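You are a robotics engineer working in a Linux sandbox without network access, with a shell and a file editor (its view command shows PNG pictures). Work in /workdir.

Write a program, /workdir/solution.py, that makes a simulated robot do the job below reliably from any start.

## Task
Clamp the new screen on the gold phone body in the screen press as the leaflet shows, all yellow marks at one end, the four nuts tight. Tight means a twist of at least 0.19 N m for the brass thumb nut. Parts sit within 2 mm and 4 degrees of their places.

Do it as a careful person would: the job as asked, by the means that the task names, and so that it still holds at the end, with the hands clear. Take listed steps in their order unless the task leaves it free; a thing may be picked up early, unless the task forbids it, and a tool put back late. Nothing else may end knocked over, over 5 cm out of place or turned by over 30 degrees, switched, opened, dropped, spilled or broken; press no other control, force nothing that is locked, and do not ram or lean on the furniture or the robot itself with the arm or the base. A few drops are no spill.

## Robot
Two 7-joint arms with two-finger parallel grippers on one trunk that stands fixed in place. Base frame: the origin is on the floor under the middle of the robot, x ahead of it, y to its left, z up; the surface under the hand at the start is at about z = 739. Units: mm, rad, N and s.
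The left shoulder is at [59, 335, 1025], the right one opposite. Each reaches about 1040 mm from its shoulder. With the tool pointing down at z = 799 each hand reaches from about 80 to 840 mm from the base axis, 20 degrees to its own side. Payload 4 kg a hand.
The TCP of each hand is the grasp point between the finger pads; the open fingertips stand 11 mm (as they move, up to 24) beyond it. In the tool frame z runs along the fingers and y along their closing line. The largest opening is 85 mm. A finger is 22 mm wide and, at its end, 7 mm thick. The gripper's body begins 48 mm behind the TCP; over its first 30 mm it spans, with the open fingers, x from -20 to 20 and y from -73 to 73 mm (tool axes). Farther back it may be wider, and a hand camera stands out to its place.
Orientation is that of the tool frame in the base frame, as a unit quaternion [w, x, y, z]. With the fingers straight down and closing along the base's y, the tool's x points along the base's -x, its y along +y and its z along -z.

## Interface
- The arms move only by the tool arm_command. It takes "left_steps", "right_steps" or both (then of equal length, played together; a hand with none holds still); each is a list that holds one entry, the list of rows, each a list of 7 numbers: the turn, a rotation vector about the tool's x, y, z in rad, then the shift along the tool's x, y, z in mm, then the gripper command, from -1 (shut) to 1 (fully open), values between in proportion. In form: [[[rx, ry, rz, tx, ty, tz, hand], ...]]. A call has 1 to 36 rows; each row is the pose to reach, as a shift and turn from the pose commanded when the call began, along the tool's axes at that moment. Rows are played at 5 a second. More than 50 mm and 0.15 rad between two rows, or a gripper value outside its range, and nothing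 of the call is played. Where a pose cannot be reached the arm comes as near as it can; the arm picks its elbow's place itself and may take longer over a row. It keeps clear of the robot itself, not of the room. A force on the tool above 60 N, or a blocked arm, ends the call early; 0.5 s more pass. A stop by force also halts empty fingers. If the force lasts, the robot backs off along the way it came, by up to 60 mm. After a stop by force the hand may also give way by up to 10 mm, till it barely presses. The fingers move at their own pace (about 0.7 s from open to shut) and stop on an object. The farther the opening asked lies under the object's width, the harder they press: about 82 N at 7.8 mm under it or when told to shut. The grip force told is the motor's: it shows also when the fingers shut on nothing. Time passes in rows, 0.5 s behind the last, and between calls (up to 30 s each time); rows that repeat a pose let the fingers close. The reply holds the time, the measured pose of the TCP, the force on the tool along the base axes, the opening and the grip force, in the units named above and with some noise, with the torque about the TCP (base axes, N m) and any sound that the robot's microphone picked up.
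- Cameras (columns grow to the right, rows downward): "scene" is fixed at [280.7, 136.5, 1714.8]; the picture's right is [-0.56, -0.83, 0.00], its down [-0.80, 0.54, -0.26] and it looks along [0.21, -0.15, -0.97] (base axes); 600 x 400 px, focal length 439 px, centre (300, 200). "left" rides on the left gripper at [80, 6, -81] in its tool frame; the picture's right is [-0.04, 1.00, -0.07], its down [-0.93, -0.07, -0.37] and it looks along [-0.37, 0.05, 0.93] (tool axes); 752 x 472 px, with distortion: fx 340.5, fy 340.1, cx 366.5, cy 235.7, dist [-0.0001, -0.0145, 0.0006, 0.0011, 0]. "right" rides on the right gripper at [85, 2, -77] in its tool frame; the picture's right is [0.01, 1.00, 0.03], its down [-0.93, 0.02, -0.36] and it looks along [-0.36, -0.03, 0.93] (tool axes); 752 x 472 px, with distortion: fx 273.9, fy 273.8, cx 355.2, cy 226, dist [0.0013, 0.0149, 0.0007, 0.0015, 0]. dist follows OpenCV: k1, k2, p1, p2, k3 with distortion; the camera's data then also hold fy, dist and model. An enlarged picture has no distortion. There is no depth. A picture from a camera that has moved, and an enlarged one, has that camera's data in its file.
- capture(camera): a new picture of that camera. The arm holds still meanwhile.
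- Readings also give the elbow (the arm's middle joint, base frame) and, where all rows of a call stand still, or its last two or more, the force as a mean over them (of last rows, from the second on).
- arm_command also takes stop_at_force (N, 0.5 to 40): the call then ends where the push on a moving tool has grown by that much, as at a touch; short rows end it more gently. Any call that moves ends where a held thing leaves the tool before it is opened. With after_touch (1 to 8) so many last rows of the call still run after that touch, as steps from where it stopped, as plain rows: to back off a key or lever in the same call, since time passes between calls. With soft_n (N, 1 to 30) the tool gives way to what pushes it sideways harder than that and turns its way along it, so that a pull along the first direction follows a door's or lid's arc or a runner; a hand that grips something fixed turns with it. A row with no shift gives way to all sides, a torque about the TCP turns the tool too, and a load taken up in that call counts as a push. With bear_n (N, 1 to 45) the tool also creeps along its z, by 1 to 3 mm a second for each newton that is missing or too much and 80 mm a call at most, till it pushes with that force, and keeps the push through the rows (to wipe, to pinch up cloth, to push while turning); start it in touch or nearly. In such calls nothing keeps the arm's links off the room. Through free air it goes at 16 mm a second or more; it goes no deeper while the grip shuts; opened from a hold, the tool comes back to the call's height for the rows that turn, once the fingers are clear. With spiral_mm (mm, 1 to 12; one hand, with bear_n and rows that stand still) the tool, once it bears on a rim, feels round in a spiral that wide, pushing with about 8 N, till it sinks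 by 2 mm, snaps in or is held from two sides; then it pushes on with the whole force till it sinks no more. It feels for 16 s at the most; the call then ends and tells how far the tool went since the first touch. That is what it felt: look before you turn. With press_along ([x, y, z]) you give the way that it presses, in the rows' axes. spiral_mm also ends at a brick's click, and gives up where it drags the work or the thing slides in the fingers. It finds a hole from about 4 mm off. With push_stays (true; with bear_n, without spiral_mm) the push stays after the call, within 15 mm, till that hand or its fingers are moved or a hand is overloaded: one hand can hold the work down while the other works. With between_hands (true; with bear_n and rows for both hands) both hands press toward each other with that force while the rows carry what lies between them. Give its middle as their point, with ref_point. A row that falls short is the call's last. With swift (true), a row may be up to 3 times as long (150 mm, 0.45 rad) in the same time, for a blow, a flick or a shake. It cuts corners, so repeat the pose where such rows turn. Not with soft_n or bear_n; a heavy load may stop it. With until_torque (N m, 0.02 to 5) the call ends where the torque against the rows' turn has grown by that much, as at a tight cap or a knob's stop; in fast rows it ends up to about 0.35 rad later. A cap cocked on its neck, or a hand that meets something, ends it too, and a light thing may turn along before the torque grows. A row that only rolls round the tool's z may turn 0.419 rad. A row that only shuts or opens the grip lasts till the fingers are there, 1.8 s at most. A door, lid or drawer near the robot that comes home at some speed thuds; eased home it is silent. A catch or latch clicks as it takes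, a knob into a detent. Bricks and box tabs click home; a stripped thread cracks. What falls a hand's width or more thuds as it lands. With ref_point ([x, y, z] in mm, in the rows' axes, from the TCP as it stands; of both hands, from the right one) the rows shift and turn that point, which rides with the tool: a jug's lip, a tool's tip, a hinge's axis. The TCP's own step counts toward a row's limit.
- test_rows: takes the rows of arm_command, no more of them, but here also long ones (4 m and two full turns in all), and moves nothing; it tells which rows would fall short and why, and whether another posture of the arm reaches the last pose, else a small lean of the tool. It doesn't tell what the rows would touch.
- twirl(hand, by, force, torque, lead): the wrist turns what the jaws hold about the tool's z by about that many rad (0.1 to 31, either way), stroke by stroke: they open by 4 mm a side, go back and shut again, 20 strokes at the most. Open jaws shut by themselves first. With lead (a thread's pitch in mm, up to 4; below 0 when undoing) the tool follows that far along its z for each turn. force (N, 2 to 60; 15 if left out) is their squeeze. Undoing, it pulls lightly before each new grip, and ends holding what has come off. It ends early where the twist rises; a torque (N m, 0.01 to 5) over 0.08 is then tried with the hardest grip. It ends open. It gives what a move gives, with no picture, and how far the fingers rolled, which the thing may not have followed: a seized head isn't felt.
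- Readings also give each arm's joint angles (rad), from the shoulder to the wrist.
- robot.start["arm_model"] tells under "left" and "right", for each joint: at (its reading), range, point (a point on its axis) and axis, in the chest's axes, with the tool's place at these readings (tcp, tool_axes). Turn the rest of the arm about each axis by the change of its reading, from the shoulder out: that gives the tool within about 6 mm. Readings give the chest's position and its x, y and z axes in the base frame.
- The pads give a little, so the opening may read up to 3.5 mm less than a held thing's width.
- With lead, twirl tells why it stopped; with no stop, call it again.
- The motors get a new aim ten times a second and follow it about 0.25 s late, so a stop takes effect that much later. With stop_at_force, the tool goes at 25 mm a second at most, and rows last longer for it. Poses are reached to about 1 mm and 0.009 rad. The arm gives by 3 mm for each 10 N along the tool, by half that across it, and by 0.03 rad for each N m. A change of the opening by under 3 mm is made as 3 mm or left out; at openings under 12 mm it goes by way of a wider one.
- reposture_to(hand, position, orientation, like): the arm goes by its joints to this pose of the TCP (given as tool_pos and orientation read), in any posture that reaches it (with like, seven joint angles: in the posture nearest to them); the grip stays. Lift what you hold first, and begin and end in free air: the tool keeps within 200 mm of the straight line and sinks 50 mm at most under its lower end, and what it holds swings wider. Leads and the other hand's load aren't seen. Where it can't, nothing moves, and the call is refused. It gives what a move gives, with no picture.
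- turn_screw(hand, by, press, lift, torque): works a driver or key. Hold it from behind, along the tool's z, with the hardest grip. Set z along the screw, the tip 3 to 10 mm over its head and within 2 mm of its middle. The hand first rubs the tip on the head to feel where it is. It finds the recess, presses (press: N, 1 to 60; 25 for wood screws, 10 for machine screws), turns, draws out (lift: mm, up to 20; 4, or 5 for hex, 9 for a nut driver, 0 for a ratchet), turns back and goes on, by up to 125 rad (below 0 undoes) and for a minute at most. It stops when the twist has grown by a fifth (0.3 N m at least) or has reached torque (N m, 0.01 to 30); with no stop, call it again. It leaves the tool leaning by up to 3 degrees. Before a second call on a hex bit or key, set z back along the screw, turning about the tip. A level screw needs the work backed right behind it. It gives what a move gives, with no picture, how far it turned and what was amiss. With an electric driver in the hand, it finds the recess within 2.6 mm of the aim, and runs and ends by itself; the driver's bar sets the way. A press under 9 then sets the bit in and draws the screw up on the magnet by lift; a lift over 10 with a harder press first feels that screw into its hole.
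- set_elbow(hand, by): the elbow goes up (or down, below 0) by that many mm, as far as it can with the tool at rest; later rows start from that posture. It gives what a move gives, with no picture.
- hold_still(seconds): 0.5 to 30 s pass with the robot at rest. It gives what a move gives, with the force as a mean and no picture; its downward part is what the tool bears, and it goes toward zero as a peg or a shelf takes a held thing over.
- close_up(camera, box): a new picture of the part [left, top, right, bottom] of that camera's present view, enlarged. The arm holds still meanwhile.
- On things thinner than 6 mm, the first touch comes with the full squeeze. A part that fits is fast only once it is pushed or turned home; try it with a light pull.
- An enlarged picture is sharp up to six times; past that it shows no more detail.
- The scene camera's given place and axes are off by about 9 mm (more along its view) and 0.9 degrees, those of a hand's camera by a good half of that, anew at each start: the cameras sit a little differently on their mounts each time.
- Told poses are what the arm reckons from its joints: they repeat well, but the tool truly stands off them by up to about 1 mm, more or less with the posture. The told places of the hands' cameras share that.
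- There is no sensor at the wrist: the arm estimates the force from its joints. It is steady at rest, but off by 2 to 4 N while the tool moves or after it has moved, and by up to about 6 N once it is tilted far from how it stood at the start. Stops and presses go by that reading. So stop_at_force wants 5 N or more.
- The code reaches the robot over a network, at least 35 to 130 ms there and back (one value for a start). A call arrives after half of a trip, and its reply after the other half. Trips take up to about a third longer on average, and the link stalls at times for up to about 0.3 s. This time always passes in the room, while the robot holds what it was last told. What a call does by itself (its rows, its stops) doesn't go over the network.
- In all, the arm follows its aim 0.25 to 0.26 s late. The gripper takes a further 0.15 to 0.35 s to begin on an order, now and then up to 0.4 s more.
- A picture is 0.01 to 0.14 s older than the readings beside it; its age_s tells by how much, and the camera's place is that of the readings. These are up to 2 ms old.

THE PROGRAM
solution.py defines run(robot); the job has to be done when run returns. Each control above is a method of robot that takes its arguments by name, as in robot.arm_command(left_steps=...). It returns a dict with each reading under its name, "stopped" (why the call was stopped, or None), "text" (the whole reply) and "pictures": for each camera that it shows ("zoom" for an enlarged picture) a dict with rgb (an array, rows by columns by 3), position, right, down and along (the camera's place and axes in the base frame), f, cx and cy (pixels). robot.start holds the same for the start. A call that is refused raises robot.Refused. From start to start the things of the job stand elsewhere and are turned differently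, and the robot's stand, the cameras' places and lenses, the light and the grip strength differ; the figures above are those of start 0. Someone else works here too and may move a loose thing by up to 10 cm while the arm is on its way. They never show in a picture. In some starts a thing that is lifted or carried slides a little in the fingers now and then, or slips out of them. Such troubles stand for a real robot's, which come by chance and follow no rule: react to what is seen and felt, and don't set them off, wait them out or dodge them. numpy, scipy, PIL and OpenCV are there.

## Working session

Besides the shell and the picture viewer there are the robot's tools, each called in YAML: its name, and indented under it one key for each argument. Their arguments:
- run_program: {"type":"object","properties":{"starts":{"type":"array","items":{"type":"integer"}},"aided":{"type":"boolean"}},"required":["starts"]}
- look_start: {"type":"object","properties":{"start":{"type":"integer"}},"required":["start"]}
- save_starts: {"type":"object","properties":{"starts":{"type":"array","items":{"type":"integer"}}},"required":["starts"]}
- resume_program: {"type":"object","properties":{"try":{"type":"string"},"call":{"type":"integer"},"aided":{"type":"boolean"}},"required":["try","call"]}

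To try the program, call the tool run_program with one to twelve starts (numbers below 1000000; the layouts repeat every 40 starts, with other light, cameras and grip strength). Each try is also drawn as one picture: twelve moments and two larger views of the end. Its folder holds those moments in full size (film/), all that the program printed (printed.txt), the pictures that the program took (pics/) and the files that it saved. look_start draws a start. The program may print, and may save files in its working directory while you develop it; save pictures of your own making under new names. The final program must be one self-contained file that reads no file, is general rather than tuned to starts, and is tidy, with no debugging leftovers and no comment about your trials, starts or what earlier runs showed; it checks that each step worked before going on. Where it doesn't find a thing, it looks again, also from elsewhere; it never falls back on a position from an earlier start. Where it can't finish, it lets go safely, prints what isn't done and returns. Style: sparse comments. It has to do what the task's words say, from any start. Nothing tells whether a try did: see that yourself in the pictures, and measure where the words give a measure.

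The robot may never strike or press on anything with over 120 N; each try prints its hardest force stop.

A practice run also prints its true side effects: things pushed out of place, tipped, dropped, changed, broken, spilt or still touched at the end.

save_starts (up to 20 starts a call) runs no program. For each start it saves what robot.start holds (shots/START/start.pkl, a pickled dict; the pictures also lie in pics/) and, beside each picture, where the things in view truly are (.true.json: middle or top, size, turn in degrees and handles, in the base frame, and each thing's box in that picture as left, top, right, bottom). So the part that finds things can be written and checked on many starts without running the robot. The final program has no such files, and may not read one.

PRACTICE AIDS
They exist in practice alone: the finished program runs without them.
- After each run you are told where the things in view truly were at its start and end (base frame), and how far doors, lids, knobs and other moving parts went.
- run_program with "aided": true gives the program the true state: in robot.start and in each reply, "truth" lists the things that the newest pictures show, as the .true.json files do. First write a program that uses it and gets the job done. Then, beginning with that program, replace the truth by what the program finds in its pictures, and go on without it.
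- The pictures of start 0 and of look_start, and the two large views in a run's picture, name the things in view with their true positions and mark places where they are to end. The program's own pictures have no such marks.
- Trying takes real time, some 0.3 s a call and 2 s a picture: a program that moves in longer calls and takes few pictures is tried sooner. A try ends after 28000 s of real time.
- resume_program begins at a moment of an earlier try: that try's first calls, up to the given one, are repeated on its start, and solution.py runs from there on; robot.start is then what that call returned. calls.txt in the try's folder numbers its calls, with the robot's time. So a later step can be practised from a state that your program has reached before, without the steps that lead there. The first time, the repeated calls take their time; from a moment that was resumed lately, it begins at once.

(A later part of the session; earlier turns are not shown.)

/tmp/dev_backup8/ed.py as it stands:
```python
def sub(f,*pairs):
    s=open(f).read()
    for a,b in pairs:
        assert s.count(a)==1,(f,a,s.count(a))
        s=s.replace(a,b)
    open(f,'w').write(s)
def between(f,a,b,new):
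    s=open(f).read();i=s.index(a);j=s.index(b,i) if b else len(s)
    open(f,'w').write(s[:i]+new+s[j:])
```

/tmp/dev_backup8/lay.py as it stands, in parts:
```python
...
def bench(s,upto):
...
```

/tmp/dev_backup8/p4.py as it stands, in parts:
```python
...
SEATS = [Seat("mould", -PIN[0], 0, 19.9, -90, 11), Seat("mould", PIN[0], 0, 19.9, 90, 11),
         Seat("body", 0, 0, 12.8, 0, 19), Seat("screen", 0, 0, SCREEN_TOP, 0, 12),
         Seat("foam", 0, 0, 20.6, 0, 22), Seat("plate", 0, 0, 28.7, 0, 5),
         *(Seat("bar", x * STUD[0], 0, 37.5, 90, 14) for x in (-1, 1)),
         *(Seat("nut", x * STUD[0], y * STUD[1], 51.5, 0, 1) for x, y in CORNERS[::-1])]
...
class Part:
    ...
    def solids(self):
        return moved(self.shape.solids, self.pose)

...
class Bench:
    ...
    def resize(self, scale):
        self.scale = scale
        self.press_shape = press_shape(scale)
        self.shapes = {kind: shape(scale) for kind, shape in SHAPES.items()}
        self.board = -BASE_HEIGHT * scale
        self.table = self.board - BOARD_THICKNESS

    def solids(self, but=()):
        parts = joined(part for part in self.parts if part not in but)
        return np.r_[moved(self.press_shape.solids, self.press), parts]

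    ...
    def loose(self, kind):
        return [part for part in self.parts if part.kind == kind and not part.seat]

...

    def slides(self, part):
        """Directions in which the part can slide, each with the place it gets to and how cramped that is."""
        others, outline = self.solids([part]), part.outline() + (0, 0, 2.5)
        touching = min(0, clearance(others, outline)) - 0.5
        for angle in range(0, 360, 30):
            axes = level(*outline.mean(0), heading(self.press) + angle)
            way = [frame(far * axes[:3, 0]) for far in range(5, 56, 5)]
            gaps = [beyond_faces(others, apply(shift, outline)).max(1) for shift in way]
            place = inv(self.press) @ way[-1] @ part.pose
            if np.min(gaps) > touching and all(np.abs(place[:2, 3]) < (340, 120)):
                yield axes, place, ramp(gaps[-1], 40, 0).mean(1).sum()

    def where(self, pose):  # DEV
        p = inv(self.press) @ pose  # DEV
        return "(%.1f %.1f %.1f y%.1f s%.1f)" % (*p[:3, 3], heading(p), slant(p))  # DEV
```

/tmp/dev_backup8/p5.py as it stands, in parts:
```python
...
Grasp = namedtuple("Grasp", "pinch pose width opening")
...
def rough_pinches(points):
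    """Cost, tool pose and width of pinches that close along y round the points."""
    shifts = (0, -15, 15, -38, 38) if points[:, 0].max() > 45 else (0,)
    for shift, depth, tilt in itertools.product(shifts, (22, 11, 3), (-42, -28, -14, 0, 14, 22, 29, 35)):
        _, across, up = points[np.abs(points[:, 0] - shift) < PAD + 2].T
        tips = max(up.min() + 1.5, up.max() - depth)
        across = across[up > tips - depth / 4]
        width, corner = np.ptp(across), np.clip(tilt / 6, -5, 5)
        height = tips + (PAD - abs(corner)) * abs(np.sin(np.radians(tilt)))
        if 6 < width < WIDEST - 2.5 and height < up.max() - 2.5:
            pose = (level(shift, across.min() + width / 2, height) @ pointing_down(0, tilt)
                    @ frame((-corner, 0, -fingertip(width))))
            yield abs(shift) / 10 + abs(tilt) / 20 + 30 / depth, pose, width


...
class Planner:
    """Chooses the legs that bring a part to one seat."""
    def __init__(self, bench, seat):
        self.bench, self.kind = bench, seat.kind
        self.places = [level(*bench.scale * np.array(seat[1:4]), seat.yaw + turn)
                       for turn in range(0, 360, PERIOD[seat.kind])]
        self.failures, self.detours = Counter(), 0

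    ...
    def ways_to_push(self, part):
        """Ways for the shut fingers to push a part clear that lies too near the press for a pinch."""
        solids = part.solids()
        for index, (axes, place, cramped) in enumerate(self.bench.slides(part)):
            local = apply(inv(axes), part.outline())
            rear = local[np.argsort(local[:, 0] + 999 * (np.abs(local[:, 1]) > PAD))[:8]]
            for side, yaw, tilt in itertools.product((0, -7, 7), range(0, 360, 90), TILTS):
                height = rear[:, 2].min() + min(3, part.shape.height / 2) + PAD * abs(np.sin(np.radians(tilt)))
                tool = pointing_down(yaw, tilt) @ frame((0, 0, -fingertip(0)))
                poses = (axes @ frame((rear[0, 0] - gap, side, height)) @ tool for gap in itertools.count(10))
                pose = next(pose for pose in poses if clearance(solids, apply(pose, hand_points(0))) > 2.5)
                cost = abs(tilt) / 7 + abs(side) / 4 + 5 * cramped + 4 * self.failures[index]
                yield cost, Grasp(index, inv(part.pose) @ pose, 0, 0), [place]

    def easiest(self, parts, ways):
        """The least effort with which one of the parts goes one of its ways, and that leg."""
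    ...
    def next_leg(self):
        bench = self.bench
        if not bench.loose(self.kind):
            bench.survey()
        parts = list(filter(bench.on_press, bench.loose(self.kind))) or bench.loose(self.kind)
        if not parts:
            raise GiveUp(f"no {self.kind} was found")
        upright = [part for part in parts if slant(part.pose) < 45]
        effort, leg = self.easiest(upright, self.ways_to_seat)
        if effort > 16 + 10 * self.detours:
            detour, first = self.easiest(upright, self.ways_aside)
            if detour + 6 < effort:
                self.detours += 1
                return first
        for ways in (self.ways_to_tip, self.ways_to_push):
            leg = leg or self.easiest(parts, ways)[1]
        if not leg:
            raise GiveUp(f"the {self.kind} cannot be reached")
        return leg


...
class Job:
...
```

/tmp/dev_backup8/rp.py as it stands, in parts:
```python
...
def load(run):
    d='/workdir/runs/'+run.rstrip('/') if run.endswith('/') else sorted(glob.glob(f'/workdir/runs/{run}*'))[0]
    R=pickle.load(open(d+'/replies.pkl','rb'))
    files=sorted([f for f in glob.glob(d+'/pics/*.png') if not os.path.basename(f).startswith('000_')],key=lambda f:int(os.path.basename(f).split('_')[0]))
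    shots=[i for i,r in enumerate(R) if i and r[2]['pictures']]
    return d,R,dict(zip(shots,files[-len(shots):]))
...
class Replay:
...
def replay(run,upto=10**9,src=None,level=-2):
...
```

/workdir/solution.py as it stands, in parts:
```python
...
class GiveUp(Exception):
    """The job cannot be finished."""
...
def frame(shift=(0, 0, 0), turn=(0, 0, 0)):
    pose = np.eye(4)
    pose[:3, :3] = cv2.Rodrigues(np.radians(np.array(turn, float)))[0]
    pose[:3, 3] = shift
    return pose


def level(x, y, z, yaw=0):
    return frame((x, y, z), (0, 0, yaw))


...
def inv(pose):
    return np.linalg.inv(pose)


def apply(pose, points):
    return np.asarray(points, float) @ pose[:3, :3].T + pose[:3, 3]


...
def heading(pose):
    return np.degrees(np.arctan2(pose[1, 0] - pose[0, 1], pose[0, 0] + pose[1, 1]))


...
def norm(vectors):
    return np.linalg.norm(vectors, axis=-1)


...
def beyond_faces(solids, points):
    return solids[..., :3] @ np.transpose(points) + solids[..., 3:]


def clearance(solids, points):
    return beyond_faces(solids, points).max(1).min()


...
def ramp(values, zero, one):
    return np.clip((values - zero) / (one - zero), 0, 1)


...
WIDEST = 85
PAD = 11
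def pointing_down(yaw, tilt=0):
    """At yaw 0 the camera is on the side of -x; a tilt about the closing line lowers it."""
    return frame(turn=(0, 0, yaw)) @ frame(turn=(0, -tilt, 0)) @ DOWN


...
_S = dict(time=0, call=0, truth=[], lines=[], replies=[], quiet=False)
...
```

```bash
cd /workdir && grep -E "plan|RETRY|inspect|gripped|down|pushed" runs/033_start12345/log.txt | cut -c1-230 | sed -n 10,100p; ls runs/033_start12345 runs/033_start12345/pics | head -80
```

```text
1|  79  140.5 inspect body (-93.3 -10.3 79.0 y86.5 s0.4) 3 0.92 (-109.2 -9.9 11.1 y89.1 s36.0) T[ 0.2 -1.3  0.4] yaw 4.0/4 tilt 36
1|  79  140.5 plan body ways_to_seat inf
1|  79  140.5 plan body ways_aside inf
1|  79  140.5 plan body ways_to_tip 19.7 left w 22/31 [-47.9  -33.75  16.51] tilt -35 lean 0 roll 125 | tilt -33 lean 20 roll 113 | (-159.3 -148.0 -4.8 y135.7 s16.1)
1|  86  169.3 gripped body 21.7 0.0 [-1.8 -3.1  2.1] [-0.06  0.05 -0.02]
0|  87  170.6 RETRY body the fingers did not get hold
1|  94  181.4 inspect body (-110.1 -10.2 10.3 y89.2 s36.0) 3 0.85 (-113.8 -8.9 3.5 y90.6 s17.5) T[-0.2 -0.5  0.2] yaw 5.0/6 tilt 18
1|  94  181.4 plan body ways_to_seat inf
1|  94  181.4 plan body ways_aside inf
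1|  94  181.4 plan body ways_to_tip inf
1|  94  181.4 plan body ways_to_push 3.4 left w 0/0 [ 70.64 -46.82  14.89] tilt -0 lean -0 roll 87 | tilt -0 lean -0 roll 87 | (-141.3 -56.5 3.6 y90.6 s17.5)
1|  98  219.7 pushed [-10.29   6.     2.  ] [ 1.4 -2.7  2.2]
1| 105  229.8 inspect body (-119.7 -18.5 3.5 y90.6 s17.3) 3 0.94 (-115.5 -11.7 3.0 y90.6 s16.9) T[-0.2  0.  -0.3] yaw 5.0/6 tilt 17
1| 105  229.8 plan body ways_to_seat inf
1| 105  229.8 plan body ways_aside inf
1| 105  229.8 plan body ways_to_tip inf
1| 105  229.8 plan body ways_to_push 4.9 left w 0/0 [-67.8  -45.72  16.76] tilt -0 lean -0 roll 154 | tilt -0 lean -0 roll 149 | (-143.0 35.9 3.0 y90.6 s16.9)
1| 109  245.1 pushed [46.06 31.05  0.66] [-3.7 -2.5  2.4]
1| 116  256.6 inspect body (-142.6 36.2 2.7 y90.8 s16.9) 3 0.96 (-115.6 43.4 3.2 y90.7 s16.9) T[-0.3 -1.1 -0. ] yaw 5.0/6 tilt 17
1| 116  256.6 plan body ways_to_seat inf
1| 116  256.6 plan body ways_aside inf
1| 116  256.6 plan body ways_to_tip 17.4 left w 39/48 [ 15.04 -17.21  16.47] tilt -0 lean 0 roll 206 | tilt 0 lean 0 roll 211 | (-159.6 -147.4 -4.3 y90.6 s16.9)
1| 121  278.7 gripped body 38.8 24.0 [-3.5 -8.7 12.3] [ 0.93 -5.68  7.56]
0| 122  280.9 RETRY body the fingers did not get hold
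1| 129  292.6 inspect body (-115.2 43.0 2.9 y90.8 s17.2) 3 0.95 (-114.6 43.7 3.7 y90.7 s17.6) T[ 0.  -1.   0.5] yaw 5.0/6 tilt 17
1| 129  292.6 plan body ways_to_seat inf
1| 129  292.6 plan body ways_aside inf
1| 129  292.6 plan body ways_to_tip 17.5 left w 39/48 [ 11.71 -18.13  18.49] tilt 14 lean 0 roll 216 | tilt 14 lean 0 roll 239 | (-159.7 -147.4 -4.0 y90.6 s17.6)
1| 134  303.9 gripped body 38.7 24.4 [-2.7 -8.6  8.7] [ 0.3  -5.1   5.33]
0| 135  305.4 RETRY body it slipped out of the fingers
1| 142  316.7 inspect body (-111.5 43.2 18.1 y90.7 s18.1) 3 0.94 (-113.7 43.3 3.4 y90.7 s17.9) T[-0.2 -1.   0.2] yaw 5.0/6 tilt 18
1| 142  316.7 plan body ways_to_seat inf
1| 142  316.7 plan body ways_aside inf
1| 142  316.7 plan body ways_to_tip 18.8 left w 39/48 [ 14.94 -17.67  16.68] tilt -0 lean -0 roll 26 | tilt 0 lean -0 roll 74 | (-159.4 -148.1 -3.9 y135.7 s17.9)
1| 148  342.3 gripped body 38.7 24.4 [-2.  -9.   8.6] [ 0.12 -4.4   6.04]
0| 149  344.1 RETRY body it slipped out of the fingers
1| 156  353.2 inspect body (-111.5 43.4 23.3 y90.7 s18.1) 3 0.83 (-113.7 43.4 3.7 y90.6 s17.8) T[-0.1 -1.   0.4] yaw 5.0/6 tilt 18
1| 156  353.2 plan body ways_to_seat inf
1| 156  353.2 plan body ways_aside inf
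1| 156  353.2 plan body ways_to_tip 18.3 left w 39/48 [ 11.79 -18.26  18.55] tilt -14 lean 0 roll 36 | tilt -14 lean -0 roll 59 | (-159.7 -147.4 -3.9 y90.6 s17.9)
1| 161  393.1 gripped body 38.7 24.4 [-1.6 -6.8  7.6] [ 0.4  -4.01  5.55]
0| 162  394.9 RETRY body it slipped out of the fingers
1| 169  404.4 inspect body (-111.8 43.2 18.1 y90.6 s18.3) 3 0.92 (-115.6 43.1 3.1 y90.7 s16.9) T[-0.6 -1.1 -0.2] yaw 5.0/6 tilt 17
1| 169  404.4 plan body ways_to_seat inf
1| 169  404.4 plan body ways_aside inf
1| 169  404.4 plan body ways_to_tip 18.7 left w 41/51 [ 38.08 -15.94  16.54] tilt -0 lean 0 roll 205 | tilt 0 lean 0 roll 209 | (-159.6 -147.4 -4.2 y90.6 s17.0)
1| 174  426.7 gripped body 41.3 26.0 [-2.6 -9.1  6.5] [ 0.87 -5.99  6.72]
0| 175  428.9 RETRY body the fingers did not get hold
1| 182  440.7 inspect body (-115.2 43.4 3.0 y90.8 s17.3) 3 0.95 (-115.4 44.0 3.3 y90.7 s17.5) T[ 0.3 -1.2 -0. ] yaw 5.0/6 tilt 17
1| 182  440.7 plan body ways_to_seat inf
1| 182  440.7 plan body ways_aside inf
1| 182  440.7 plan body ways_to_tip 19.2 left w 39/48 [ 14.96 -17.48  16.59] tilt -0 lean -0 roll 206 | tilt 0 lean 0 roll 211 | (-159.6 -147.4 -4.1 y90.7 s17.5)
1| 187  451.9 gripped body 38.7 25.6 [-2.4 -6.8  8.7] [ 0.17 -4.26  6.7 ]
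0| 188  453.5 RETRY body it slipped out of the fingers
1| 195  466.9 inspect body (-111.7 42.4 17.5 y90.7 s17.8) 3 0.94 (-114.0 42.7 3.7 y90.7 s18.0) T[ 0.2 -0.8  0.4] yaw 5.0/6 tilt 18
1| 195  466.9 plan body ways_to_seat inf
1| 195  466.9 plan body ways_aside inf
1| 195  466.9 plan body ways_to_tip 19.5 left w 39/48 [ 11.69 -18.31  18.56] tilt 14 lean 0 roll 216 | tilt 14 lean 0 roll 239 | (-159.7 -147.4 -3.8 y90.7 s18.0)
1| 201  489.4 gripped body 38.6 18.4 [-4.5 -8.6 15.1] [ 1.02 -5.59 10.45]
0| 202  492.2 RETRY body the fingers did not get hold
1| 209  503.5 inspect body (-113.7 42.5 3.4 y90.8 s18.1) 3 0.85 (-113.5 44.2 3.8 y90.7 s18.3) T[-0.3 -1.1  0.6] yaw 5.0/6 tilt 18
1| 209  503.5 plan body ways_to_seat inf
1| 209  503.5 plan body ways_aside inf
1| 209  503.5 plan body ways_to_tip 18.9 left w 39/48 [  9.77 -18.61  19.06] tilt -22 lean 0 roll 49 | tilt -22 lean -0 roll 119 | (-159.4 -148.1 -3.7 y135.7 s18.3)
1| 216  549.6 gripped body 38.6 20.0 [-2.8 -6.7 14.5] [ 0.74 -4.62  9.64]
0| 218  552.4 RETRY body it slipped out of the fingers
1| 224  560.6 inspect body (-113.7 44.8 71.8 y90.5 s18.2) 3 0.88 (-113.8 45.6 3.7 y89.8 s18.0) T[ 0.1 -0.7  0.4] yaw 4.0/5 tilt 18
1| 224  560.6 plan body ways_to_seat inf
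1| 224  560.6 plan body ways_aside inf
1| 224  560.6 plan body ways_to_tip 18.7 left w 39/48 [  9.88 -18.49  19.03] tilt -22 lean 0 roll 47 | tilt -22 lean -0 roll 119 | (-159.4 -148.1 -3.8 y135.6 s18.1)
1| 229  600.5 gripped body 38.6 24.4 [-2.5 -6.2  7.6] [ 0.35 -3.57  5.62]
0| 230  602.0 RETRY body it slipped out of the fingers
1| 237  611.8 inspect body (-111.4 45.4 15.3 y89.6 s18.2) 3 0.93 (-114.8 45.1 3.4 y90.7 s17.5) T[-0.6 -0.8  0.1] yaw 5.0/6 tilt 18
1| 237  611.8 plan body ways_to_seat inf
1| 237  611.8 plan body ways_aside inf
1| 237  611.8 plan body ways_to_tip 19.2 left w 39/48 [  8.17 -18.24  18.94] tilt -29 lean 0 roll 70 | tilt -29 lean -0 roll 131 | (-159.4 -148.1 -4.1 y135.6 s17.6)
1| 242  625.6 gripped body 38.7 25.2 [-3.5 -6.3  7.9] [ 0.3  -4.15  5.51]
0| 243  627.2 RETRY body it slipped out of the fingers
1| 250  637.2 inspect body (-111.8 44.6 18.4 y90.5 s18.2) 3 0.91 (-114.5 45.3 3.7 y90.7 s17.6) T[-0.3 -1.   0.5] yaw 5.0/6 tilt 18
runs/033_start12345:
calls.txt
film
film.png
log.txt
pics
printed.txt
replies.pkl
solution.py

runs/033_start12345/pics:
000_left.json
000_left.png
000_right.json
000_right.png
000_scene.json
000_scene.png
004_zoom.json
004_zoom.png
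006_right.json
006_right.png
009_right.json
009_right.png
011_right.json
011_right.png
014_zoom.json
014_zoom.png
016_right.json
016_right.png
019_right.json
019_right.png
021_right.json
021_right.png
025_zoom.json
025_zoom.png
028_zoom.json
028_zoom.png
030_left.json
030_left.png
034_left.json
034_left.png
036_zoom.json
036_zoom.png
039_left.json
039_left.png
041_left.json
041_left.png
043_left.json
043_left.png
047_zoom.json
047_zoom.png
055_zoom.json
055_zoom.png
057_zoom.json
057_zoom.png
062_zoom.json
062_zoom.png
066_zoom.json
066_zoom.png
074_zoom.json
074_zoom.png
076_zoom.json
076_zoom.png
081_zoom.json
081_zoom.png
085_zoom.json
085_zoom.png
094_zoom.json
094_zoom.png
096_zoom.json
096_zoom.png
098_zoom.json
098_zoom.png
102_zoom.json
102_zoom.png
111_zoom.json
111_zoom.png
114_zoom.json
114_zoom.png
116_zoom.json
```

```bash
cd /workdir && cat /tmp/pm.py; cat dev/rp.py; ls /tmp/exp*.py dev/
```

```text
import sys,glob,numpy as np
sys.path.insert(0,'/workdir/dev')
from show import mont
from PIL import Image
cols=int(sys.argv[1]);ims=[]
for a in sys.argv[2:]:
    run,ns=a.split(':')
    for n in ns.split(','): ims.append(np.array(Image.open(glob.glob(f'/workdir/runs/{run}/pics/{int(n):03d}_*.png')[0]).convert('RGB')))
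mont(ims,cols,'/tmp/m.png',sc=min(1,2/cols))
import pickle,glob,os,numpy as np
from PIL import Image
def load(run):
    d='/workdir/runs/'+run.rstrip('/') if run.endswith('/') else sorted(glob.glob(f'/workdir/runs/{run}*'))[0]
    R=pickle.load(open(d+'/replies.pkl','rb'))
    files=sorted([f for f in glob.glob(d+'/pics/*.png') if not os.path.basename(f).startswith('000_')],key=lambda f:int(os.path.basename(f).split('_')[0]))
    shots=[i for i,r in enumerate(R) if i and r[2]['pictures']]
    return d,R,dict(zip(shots,files[-len(shots):]))
def picture(run,call):
    d,R,F=load(run);p=dict(list(R[call][2]['pictures'].values())[0]);p['rgb']=np.array(Image.open(F[call]).convert('RGB'));return p
if __name__=='__main__':
    import sys
    sys.path.insert(0,'/workdir/dev')
    from show import mont
    d,R,F=load(sys.argv[1]);cs=[int(a) for a in sys.argv[3:]]
    mont([np.array(Image.open(F[c]).convert('RGB')) for c in cs],int(sys.argv[2]),'/tmp/m.png',sc=min(1,2/int(sys.argv[2])))

class Done(BaseException): pass
class Replay:
    class Refused(Exception): pass
    def __init__(s,run,upto=10**9):
        s.d,s.R,s.F=load(run);s.i=0;s.upto=min(upto,len(s.R)-1)
        s.start=s.R[0][2]
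        for c,p in s.start['pictures'].items(): p['rgb']=np.array(Image.open(f'{s.d}/pics/000_{c}.png').convert('RGB'))
    def __getattr__(s,name):
        def call(**k):
            s.i+=1
            if s.i>s.upto: raise Done
            n,_,d=s.R[s.i]
            if n!=name: print('replay diverges at',s.i,n,name);raise Done
            for p in d['pictures'].values(): p['rgb']=np.array(Image.open(s.F[s.i]).convert('RGB'))
            return d
        return call
def replay(run,upto=10**9,src=None,level=-2):
    r=Replay(run,upto);G={'__name__':'sol'}
    exec(open(src or r.d+'/solution.py').read(),G);G['_S']['level']=level
    fits=[];f0=G['fit_pose']
    def fp(views,shape,guess,slack,*a,**k):
        o=f0(views,shape,guess,slack,*a,**k);fits.append(dict(call=r.i,views=views,shape=shape,guess=guess,slack=slack,rest=a,out=o,truth=G['_S']['truth']));return o
    G['fit_pose']=fp
    job=G['Job'](G['_Recorder'](r))
    try: job.work()
    except Done: pass
    except G['GiveUp'] as e: print('giveup',e)
    G['fit_pose']=f0
    return G,job,fits
def overlay(G,view,shape,pose,others=None,up=1,crop=False):
    import cv2
    im=cv2.resize(np.clip(view.rgb*1.2,0,255).astype(np.uint8),None,fx=up,fy=up)
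    M=G['inv'](view.pose)@pose;e=shape.seen_from(G['inv'](M)[:3,3])
    hid=G['blocked'](np.r_[view.fingers,G['NOTHING'] if others is None else others],G['apply'](pose,e[:,:3]),view.pose[:3,3],-0.4)
    px=(view.pixels(G['apply'](M,e[~hid,:3]))+.5)*up-.5
    for p in px: cv2.circle(im,tuple(int(v) for v in np.round(p*8)),10,(255,0,255),-1,cv2.LINE_AA,3)
    if crop and len(px):
        a=np.maximum(px.min(0)-30,0).astype(int);b=(px.max(0)+30).astype(int);im=im[a[1]:b[1],a[0]:b[0]]
    return im
/tmp/exp.py

dev/:
above.py
awk.py
base0.py
cal0.pkl
calls.sh
chain.py
corr.pkl
cov.py
dev.py
dp.py
drops.py
ds.py
dsl.py
ed.py
fall.py
falls1.pkl
falls2.pkl
g1.py
g2.py
g3.py
g4.py
g5.py
geo.py
geo0.pkl
geo1.pkl
geo2.pkl
lay.py
lg.sh
mkresume.py
nt.sh
nuts.py
ov.py
p1.py
p2.py
p3.py
p4.py
p5.py
quick.py
rp.py
show.py
sm.sh
t1.py
t2.py
t3.py
t4.py
t5.py
```

```bash
cd /workdir && python dev/rp.py 033_start12345/ 2 75 79 90 94 112 116 2>&1 | tail -3; cat /tmp/exp.py; sed -n 1,80p dev/fall.py
```

```text
_set_down = Job.set_down
def _set_down2(self, hand, place, entry):
    off = _S.pop("above", None)
    if off is None:
        return _set_down(self, hand, place, entry)
    self.carry(hand, hand.press @ place @ level(off[0], off[1], 0, off[2]))
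    hand.set_grip(hand.grasp.width + 15)
    hand.set_grip(23)
    log(0, "DROP", off)
    return _set_down(self, hand, place, entry)
Job.set_down = _set_down2
def experiment(job):
    _S["level"]=0
    _S["cap"]=2200
    rng=np.random.default_rng(1)
    for i in range(10):
        _S["above"]=rng.uniform(-1,1,3)*(18,14,15)*(0.4+0.12*i)
        job.under_way=True
        job.fill(SEATS[4])
        foam=[p for p in job.bench.parts if p.kind=="foam"][0]
        log(0,"DONE",truth(foam))
        foam.seat=None
# fall.py seed count : resting poses of dropped parts
import sys;sys.path.insert(0,'/workdir/dev')
from lay import *
from scipy.spatial import HalfspaceIntersection
from scipy.optimize import linprog
def wire(sol,pitch):
    H=np.unique(sol.round(6),axis=0)
    c=linprog([0,0,0,-1],np.c_[H[:,:3],np.ones(len(H))],-H[:,3],bounds=[(None,None)]*4).x[:3]
    V=np.unique(HalfspaceIntersection(H,c).intersections.round(3),axis=0)
    on=np.abs(V@H[:,:3].T+H[:,3])<0.02;out=[V]
    for i,j in zip(*np.nonzero(np.triu(on*1@on.T*1,1)>=2)):
        n=int(norm(V[i]-V[j])/pitch)
        if n: out.append(np.linspace(V[i],V[j],n+2)[1:-1])
    return np.concatenate(out)
def cross(a,b): return a[...,[1,2,0]]*b[...,[2,0,1]]-a[...,[2,0,1]]*b[...,[1,2,0]]
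def settle(part,pose,v,w,obs,OP,mu):
    own=part.shape.solids;P=np.concatenate([wire(s,14) for s in own]);com=(P.min(0)+P.max(0))/2
    if part.kind=='mould': com[1]=4
    d=np.ptp(P,axis=0)**2;Ii=12/(d.sum()-d);P=P-com;own=moved(own,frame(-com))
    c,Rm=apply(pose,com),pose[:3,:3];dt=1.5e-4;calm=0
    for it in range(9000):
        if it%12==0:
            a,i=np.nonzero(beyond_faces(obs,P@Rm.T+c).max(1)<3);A,Pi=obs[a],P[i]
            a,j=np.nonzero(beyond_faces(own,(OP-c)@Rm).max(1)<3);B,Oj=own[a],OP[j]
            calm=calm+1 if norm(v)<6 and norm(w)<0.15 else 0
            if calm>15: break
        r=Pi@Rm.T;D=(A[:,:,:3]@(r+c)[:,:,None])[...,0]+A[:,:,3];k=D.argmax(1);ar=np.arange(len(k));d1,n1=-D[ar,k],A[ar,k,:3]
        q=Oj-c;D=(B[:,:,:3]@(q@Rm)[:,:,None])[...,0]+B[:,:,3];k=D.argmax(1);ar=np.arange(len(k));d2,n2=-D[ar,k],-B[ar,k,:3]@Rm.T
        d=np.concatenate([d1,d2]);m=d>0;v=v+(0,0,-9810*dt)
        if m.any():
            d,n,r=d[m],np.concatenate([n1,n2])[m],np.concatenate([r,q])[m]
            u=v+cross(w,r);un=(u*n).sum(1);N=np.maximum(1.5e6*d-1500*un,0)/len(d);ut=u-un[:,None]*n
            F=N[:,None]*(n-mu*ut/np.maximum(np.sqrt((ut*ut).sum(1)),np.maximum(3,4*mu*N*len(d)*dt))[:,None])
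            v=v+F.sum(0)*dt;w=w+Rm@(Ii*(cross(r,F).sum(0)@Rm))*dt;w=w*0.9995
        c=c+v*dt;Rm=cv2.Rodrigues(w*dt)[0]@Rm
    out=np.eye(4);out[:3,:3]=Rm;out[:3,3]=c
    return out@frame(-com)
if __name__=='__main__':
    rng=np.random.default_rng(int(sys.argv[1]));res=[]
    while len(res)<int(sys.argv[2]):
        s,k=int(rng.integers(20)),int(rng.choice([0,1,2,2,3,3,5,6,7,8,9,10,11]))
        b,part,rails=bench(s,k)
        if not part or not len(rails): continue
        pl=Planner(b,SEATS[k]);e,leg=pl.easiest([part],pl.ways_to_seat)
        if not leg: continue
        path=leg.hand.route(*(b.lifted(p@leg.grasp.pose) for p in(part.pose,b.press@leg.place)))
        sol=np.r_[b.solids([part]),rails];OP=np.concatenate([wire(x,4) for x in sol])
        obs=np.r_[sol,moved(np.array([box((-365,365),(-72,130),(-99,b.board)),box((-999,999),(-999,999),(-99,b.table))]),b.room)]
        for _ in range(3):
            i=rng.integers(len(path)-1);v=(path[i+1]-path[i])[:3,3]*5;w=np.radians(turn_of(path[i+1]@inv(path[i])))*5;u=rng.uniform(0,.2)
            pose=frame(v*u)@path[i]@inv(leg.grasp.pose)@frame(turn=rng.normal(0,3,3))
            near=beyond_faces(obs,[pose[:3,3]]).max(1)[:,0]<160
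            end=settle(part,pose,v,w+rng.normal(0,.7,3),obs[near],OP[norm((OP-pose[:3,3])[:,:2])<150],rng.uniform(.35,.8))
            res.append((s,k,end));print(s,k,part.kind,b.where(pose),b.where(end),flush=True)
        pickle.dump(res,open(f'/workdir/dev/falls{sys.argv[1]}.pkl','wb'))
```

View /tmp/m.png

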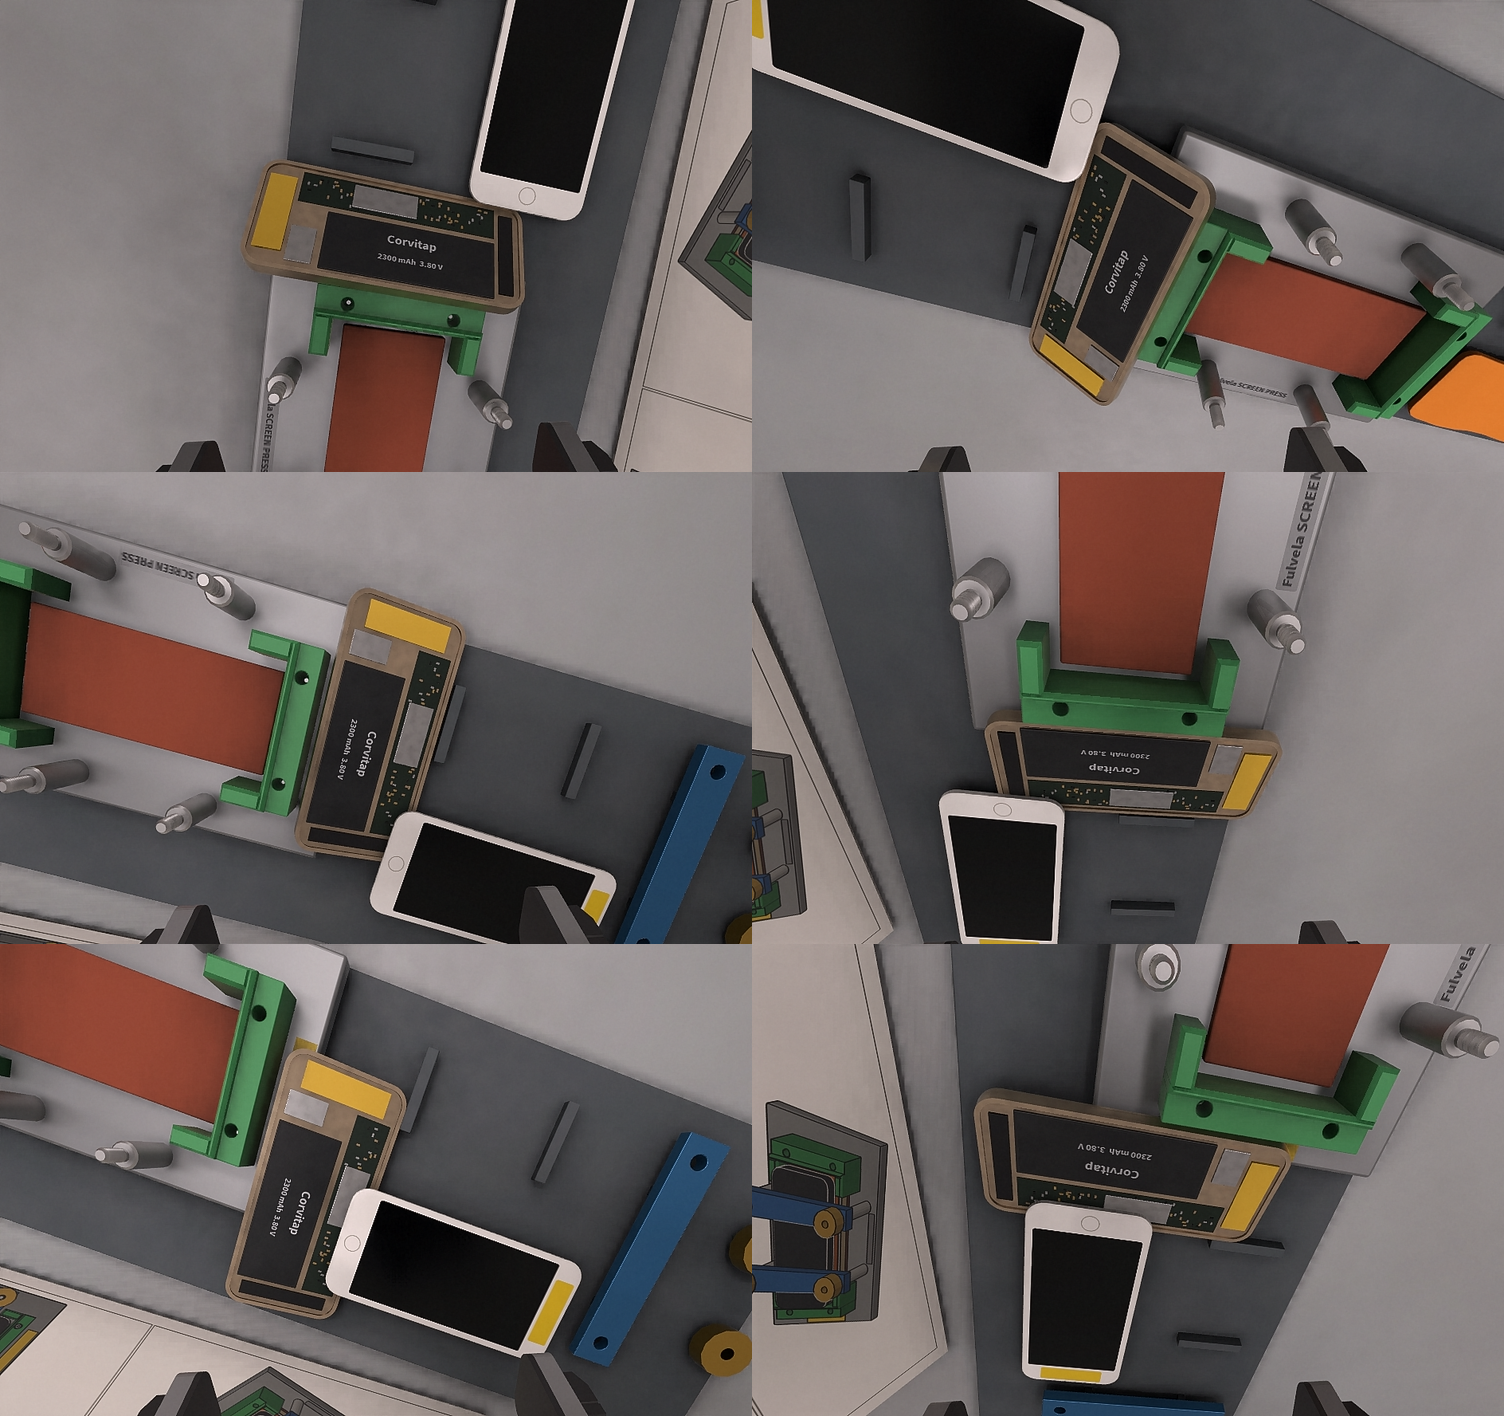

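```bash
cd /workdir && cat dev/chain.py dev/lay.py; nproc; diff -q dev/p5.py /tmp/dev_backup8/p5.py; diff -q dev/p4.py /tmp/dev_backup8/p4.py
```

```text
import sys;sys.path.insert(0,'/workdir/dev')
from cov import *
from fall import settle,wire
def chain(i):
    case=C[i];b,part,pl=setup(case);rails=bench(case[0],case[1])[2];b,part,pl=setup(case)
    sol=np.r_[b.solids([part]),rails];OP=np.concatenate([wire(x,4) for x in sol])
    obs=np.r_[sol,moved(np.array([box((-365,365),(-72,130),(-99,b.board)),box((-999,999),(-999,999),(-99,b.table))]),b.room)]
    out=[]
    for step in range(9):
        out.append(b.where(part.pose))
        try: leg=pl.next_leg()
        except GiveUp: out.append('NONE');break
        if not leg.aside: out.append('SEAT');break
        if not leg.grasp.width: pl.failures[leg.grasp.pinch]+=1
        out.append('lay%.0f'%leg.grasp.width if leg.grasp.width else 'push')
        pose=raised(b.press@leg.place,.5)
        near=beyond_faces(obs,[pose[:3,3]]).max(1)[:,0]<160
        end=settle(part,pose,np.zeros(3),np.zeros(3),obs[near],OP[norm((OP-pose[:3,3])[:,:2])<250],.6)
        b.parts.remove(part);part=Part(part.kind,part.shape,end);b.parts.append(part)
    return i,case[0],part.kind,out
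C=cases()
if __name__=='__main__':
    I=[i for i,o in pickle.load(open('/tmp/cov.pkl','rb')) if o[1] in sys.argv[1:]]
    import re
    with Pool(2) as p:
        for i,s,k,o in p.imap(chain,I): print(i,s,k,re.sub(r'\.\d','',' '.join(o)),flush=True)
# true layouts as Bench objects
import sys,json,pickle,time,copy
sys.path.insert(0,'/workdir')
from solution import *
import solution as S
nm={v:k for k,v in S._NAMES.items()}
class R: Refused=KeyError
_c={}
def bench(s,upto):
    if s not in _c:
        r=R();r.start=pickle.load(open(f'/workdir/shots/{s}/start.pkl','rb'))
        T=list({(t['name'],tuple(t['centre'])):t for c in('scene','left','right') for t in json.load(open(f'/workdir/shots/{s}/pics/000_{c}.true.json'))['things']}.values())
        _c[s]=Job(r).bench,T
    b,T=_c[s];b.parts=[]
    P=[t for t in T if t['name']=='screen press']
    if not P: return None,None,None
    P=P[0];sc=P['size'][0]/184;b.room=b.press=level(*P['centre'][:2],P['foot_top_z'][0]+13*sc,P['yaw']);b.resize(sc)
    rails=[]
    for t in T:
        k=nm.get(t['name'])
        if not k: continue
        sh=b.shapes[k];p=level(*t['centre'],t['yaw']+(90 if k=='bar' else 0))
        p=level(*t['centre'],t['yaw']-90)@frame((0,-8.6*sc,7.9*sc)) if k=='mould' else raised(p,sh.height/2)
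        b.parts.append(Part(k,sh,p))
        if k not in('mould','nut','foam'):
            q=level(*p[:2,3],b.press[2,3]+b.board,heading(p));w=12 if k=='bar' else 24
            rails+=[moved(box((x-2.5,x+2.5),(-w,w),(-5,7.3)),q) for x in(-35,35)]
    for seat in SEATS[:upto]:
        ps=b.loose(seat.kind)
        if not ps: b.parts.append(Part(seat.kind,b.shapes[seat.kind],np.eye(4)));ps=b.parts[-1:]
        pose=b.press@level(*sc*np.array(seat[1:4]),seat.yaw)
        p=min(ps,key=lambda p:norm((p.pose-pose)[:3,3]));p.seat,p.pose=seat,pose
    seat=SEATS[upto];pose=b.press@level(*sc*np.array(seat[1:4]),seat.yaw)
    return b,min(b.loose(seat.kind),key=lambda p:norm((p.pose-pose)[:3,3]),default=None),np.array(rails)
2
```

```bash
cd /workdir && cat dev/cov.py; rm -rf /tmp/dev_backup9; cp -r dev /tmp/dev_backup9; python - <<'E'
import pickle,collections
c=pickle.load(open('/tmp/cov.pkl','rb'))
print(len(c)); print(collections.Counter((o[0],o[1]) for i,o in c)); print(c[:3])
E
```

```text
# cov.py file [kinds] : planner coverage on resting poses
import sys;sys.path.insert(0,'/workdir/dev')
from lay import *
from collections import defaultdict
from multiprocessing import Pool
def setup(case):
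    s,k,pose=case
    b,part,rails=bench(s,k);b.parts.remove(part);part=Part(part.kind,part.shape,pose);b.parts.append(part)
    for p in b.loose(part.kind):
        if p is not part: p.seat=True
    return b,part,Planner(b,SEATS[k])
def one(case):
    b,part,pl=setup(case);S._S['lines'].clear();t=time.process_time()
    try:
        leg=pl.next_leg();how='aside' if leg.aside else 'seat'
        if 'ways_to_tip' in S._S['lines'][-1]: how='tip'
        if not leg.grasp.width: how='push'
    except GiveUp: how='NONE'
    return part.kind,how,b.where(part.pose),time.process_time()-t
def cases(): return [c for i in(1,2) for c in pickle.load(open(f'/workdir/dev/falls{i}.pkl','rb'))]
if __name__=='__main__':
    C=[(i,c) for i,c in enumerate(cases()) if SEATS[c[1]].kind in (sys.argv[1:] or SHAPES)]
    with Pool(2) as p: out=p.map(one,[c for _,c in C],8)
    t=defaultdict(Counter)
    for (i,c),(k,how,w,dt) in sorted(zip(C,out),key=lambda x:x[1][0]):
        t[k][how]+=1
        if how=='NONE': print(i,'start',c[0],'seat',c[1],k,w)
    for k in t: print(k,dict(t[k]),'max cpu %.1f'%max(o[3] for o in out if o[0]==k))
    pickle.dump([(i,o) for (i,c),o in zip(C,out)],open('/tmp/cov.pkl','wb'))
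660
Counter({('body', 'seat'): 127, ('nut', 'seat'): 100, ('bar', 'seat'): 86, ('nut', 'tip'): 78, ('mould', 'seat'): 62, ('screen', 'seat'): 60, ('plate', 'seat'): 51, ('mould', 'tip'): 25, ('bar', 'push'): 17, ('bar', 'tip'): 11, ('nut', 'NONE'): 10, ('body', 'tip'): 7, ('nut', 'push'): 7, ('screen', 'push'): 5, ('screen', 'tip'): 4, ('body', 'aside'): 3, ('screen', 'aside'): 3, ('mould', 'NONE'): 2, ('mould', 'aside'): 1, ('body', 'push'): 1})
[(0, ('plate', 'seat', '(5.2 2.5 32.6 y-178.1 s1.9)', 0.20194175)), (1, ('plate', 'seat', '(-0.2 -1.0 31.4 y-179.1 s1.4)', 0.19641124999999998)), (2, ('plate', 'seat', '(0.6 0.9 31.4 y178.1 s1.3)', 0.19503199))]
```

```bash
cd /workdir && python - <<'E'
import sys;sys.path.insert(0,'dev')
from ed import *
between('dev/p4.py','    def slides(self, part):','    def where(self, pose):','''    def slides(self, part):
        """Directions in which the part can slide, each with a place it gets to and how cramped that is."""
        others, outline = self.solids([part]), part.outline() + (0, 0, 2.5)
        touching = min(0, clearance(others, outline)) - 0.5
        for angle in range(0, 360, 30):
            axes = level(*outline.mean(0), heading(self.press) + angle)
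            for far in range(5, 111, 5):
                shift = frame(far * axes[:3, 0])
                gaps = beyond_faces(others, apply(shift, outline)).max(1)
                place = inv(self.press) @ shift @ part.pose
                if gaps.min() < touching or abs(place[0, 3]) > 340 or not -160 < place[1, 3] < 120:
                    break
                if far % 55 == 0:
                    yield angle, axes, place, ramp(gaps, 40, 0).mean(1).sum() + far / 400

''')
sub('dev/p5.py',
('''        across = across[up > tips - depth / 4]
        width, corner = np.ptp(across), np.clip(tilt / 6, -5, 5)
        height = tips + (PAD - abs(corner)) * abs(np.sin(np.radians(tilt)))
        if 6 < width < WIDEST - 2.5 and height < up.max() - 2.5:
            pose = (level(shift, across.min() + width / 2, height) @ pointing_down(0, tilt)
''','''        caught = across[up > tips - depth / 4]
        width, corner = np.ptp(caught), np.clip(tilt / 6, -5, 5)
        height = tips + (PAD - abs(corner)) * abs(np.sin(np.radians(tilt)))
        on_a_slope = 1.6 * depth < width < np.ptp(across) - 12
        if 6 < width < WIDEST - 2.5 and height < up.max() - 2.5 and not on_a_slope:
            pose = (level(shift, caught.min() + width / 2, height) @ pointing_down(0, tilt)
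'''),
('for index, (axes, place, cramped) in enumerate(self.bench.slides(part)):','for angle, axes, place, cramped in self.bench.slides(part):'),
('''5 * cramped + 4 * self.failures[index]
                yield cost, Grasp(index, inv(part.pose) @ pose, 0, 0), [place]''','''5 * cramped + 4 * self.failures[angle]
                yield cost, Grasp(angle, inv(part.pose) @ pose, 0, 0), [place]'''),
('self.failures, self.detours = Counter(), 0','self.failures, self.detours, self.tipped_at = Counter(), 0, []'),
('''        for ways in (self.ways_to_tip, self.ways_to_push):
            leg = leg or self.easiest(parts, ways)[1]
        if not leg:
            raise GiveUp(f"the {self.kind} cannot be reached")
        return leg
''','''        return leg or self.rescue(parts)

    def rescue(self, parts):
        """A leg for a part that offers no proper pinch; where tipping gets it nowhere, it is pushed."""
        leg = self.easiest(parts, self.ways_to_tip)[1]
        if leg:
            self.tipped_at.append(leg.part.pose[:3, 3])
        if not leg or sum(norm(self.tipped_at - self.tipped_at[-1]) < 8) > 2:
            leg = self.easiest(parts, self.ways_to_push)[1] or leg
        if not leg:
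            raise GiveUp(f"the {self.kind} cannot be reached")
        return leg
'''))
E
python build.py /tmp/cap.py
cat > /tmp/t_push.py <<'E'
import sys,time;sys.path.insert(0,'/workdir/dev');sys.path.insert(0,'/workdir')
from rp import *
import solution as S
S._S['level']=1
for call in (79,94,105,116):
    f=f'/tmp/st_{call}.pkl'
    if not os.path.exists(f):
        G,job,fits=replay('033_start12345/',call);b=job.bench
        pickle.dump(dict(scale=b.scale,press=b.press,room=b.room,parts=[(p.kind,p.pose,None if p.seat is None else G['SEATS'].index(p.seat)) for p in b.parts],hands=[dict(roll=h.roll,parked=h.parked,press=h.press) for h in b.hands]),open(f,'wb'))
    st=pickle.load(open(f,'rb'))
    b=S.Job(Replay('033_start12345/')).bench;b.resize(st['scale']);b.press=st['press'];b.room=st['room']
    for k,p,s in st['parts']:
        b.parts.append(S.Part(k,b.shapes[k],p));b.parts[-1].seat=None if s is None else S.SEATS[s]
    for h,s in zip(b.hands,st['hands']): h.__dict__.update(s)
    print(call,b.where(b.loose('body')[0].pose))
    pl=S.Planner(b,S.SEATS[2])
    for i in range(3):
        t=time.process_time()
        try: leg=pl.rescue(b.loose('body'))
        except S.GiveUp as e: print(e);break
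        pl.failures[leg.grasp.pinch]+=1;print('   key',leg.grasp.pinch,'cpu %.1f'%(time.process_time()-t))
E
python /tmp/t_push.py 2>&1 | grep -v "Trying"
```

```text
1760 lines
79 (-109.2 -9.9 11.1 y89.1 s36.0)
   0    0.0 plan body ways_to_tip inf
   0    0.0 plan body ways_to_push 2.8 left w 0/0 [ 67.76 -52.55   9.39] tilt -0 lean 0 roll 268 | tilt -0 lean 0 roll 267 | (-136.7 -57.6 11.2 y89.1 s36.0)
   key 240 cpu 2.2
   0    0.0 plan body ways_to_tip inf
   0    0.0 plan body ways_to_push 3.5 left w 0/0 [ 26.81 -57.52   7.8 ] tilt -0 lean 0 roll 240 | tilt -0 lean 0 roll 237 | (-156.8 -37.4 11.2 y89.1 s36.0)
   key 210 cpu 2.3
   0    0.0 plan body ways_to_tip inf
   0    0.0 plan body ways_to_push 3.9 left w 0/0 [  2.52 -54.78   9.79] tilt -0 lean 0 roll 210 | tilt -0 lean 0 roll 206 | (-164.2 -9.9 11.2 y89.1 s36.0)
   key 180 cpu 2.3
94 (-113.8 -8.9 3.5 y90.6 s17.5)
   0    0.0 plan body ways_to_tip inf
   0    0.0 plan body ways_to_push 3.5 left w 0/0 [ 71.5  -47.3   14.73] tilt -0 lean 0 roll 177 | tilt -0 lean 0 roll 177 | (-168.8 -104.1 3.6 y90.6 s17.5)
   key 240 cpu 1.8
   0    0.0 plan body ways_to_tip inf
   0    0.0 plan body ways_to_push 5.7 left w 0/0 [-67.76 -46.07  16.53] tilt -0 lean 0 roll 154 | tilt -0 lean 0 roll 149 | (-141.3 38.8 3.5 y90.6 s17.5)
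   key 120 cpu 1.9
   0    0.0 plan body ways_to_tip inf
   0    0.0 plan body ways_to_push 6.1 left w 0/0 [79.34 -6.04 17.75] tilt -0 lean 0 roll 204 | tilt -0 lean 0 roll 208 | (-113.8 -118.9 3.6 y90.6 s17.5)
   key 270 cpu 2.0
105 (-115.5 -11.7 3.0 y90.6 s16.9)
   0    0.0 plan body ways_to_tip inf
   0    0.0 plan body ways_to_push 3.1 left w 0/0 [ 71.49 -47.12  14.97] tilt -0 lean -0 roll 177 | tilt -0 lean -0 roll 177 | (-143.0 -59.4 3.1 y90.6 s16.9)
   key 240 cpu 1.8
   0    0.0 plan body ways_to_tip inf
   0    0.0 plan body ways_to_push 5.6 left w 0/0 [-67.8  -45.72  16.76] tilt -0 lean -0 roll 154 | tilt -0 lean -0 roll 149 | (-143.0 35.9 3.0 y90.6 s16.9)
   key 120 cpu 1.9
   0    0.0 plan body ways_to_tip inf
   0    0.0 plan body ways_to_push 6.7 left w 0/0 [81.35 -9.12 18.07] tilt -7 lean -0 roll 119 | tilt -7 lean -0 roll 126 | (-115.5 -121.7 3.1 y90.6 s16.9)
   key 270 cpu 2.0
116 (-115.6 43.4 3.2 y90.7 s16.9)
   0    0.0 plan body ways_to_tip inf
   0    0.0 plan body ways_to_push 6.6 left w 0/0 [-81.25  -3.77  17.35] tilt -0 lean -0 roll 118 | tilt -0 lean -0 roll 116 | (-115.6 98.4 3.2 y90.7 s16.9)
   key 90 cpu 1.5
   0    0.0 plan body ways_to_tip inf
   0    0.0 plan body ways_to_push 8.6 left w 0/0 [  8.5  -48.24  16.8 ] tilt -0 lean -0 roll 208 | tilt -0 lean -0 roll 203 | (-170.6 43.4 3.3 y90.7 s16.9)
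   key 180 cpu 1.6
   0    0.0 plan body ways_to_tip inf
   0    0.0 plan body ways_to_push 10.6 left w 0/0 [-81.25  -3.77  17.35] tilt -0 lean -0 roll 118 | tilt -0 lean -0 roll 116 | (-115.6 98.4 3.2 y90.7 s16.9)
   key 90 cpu 1.6
```

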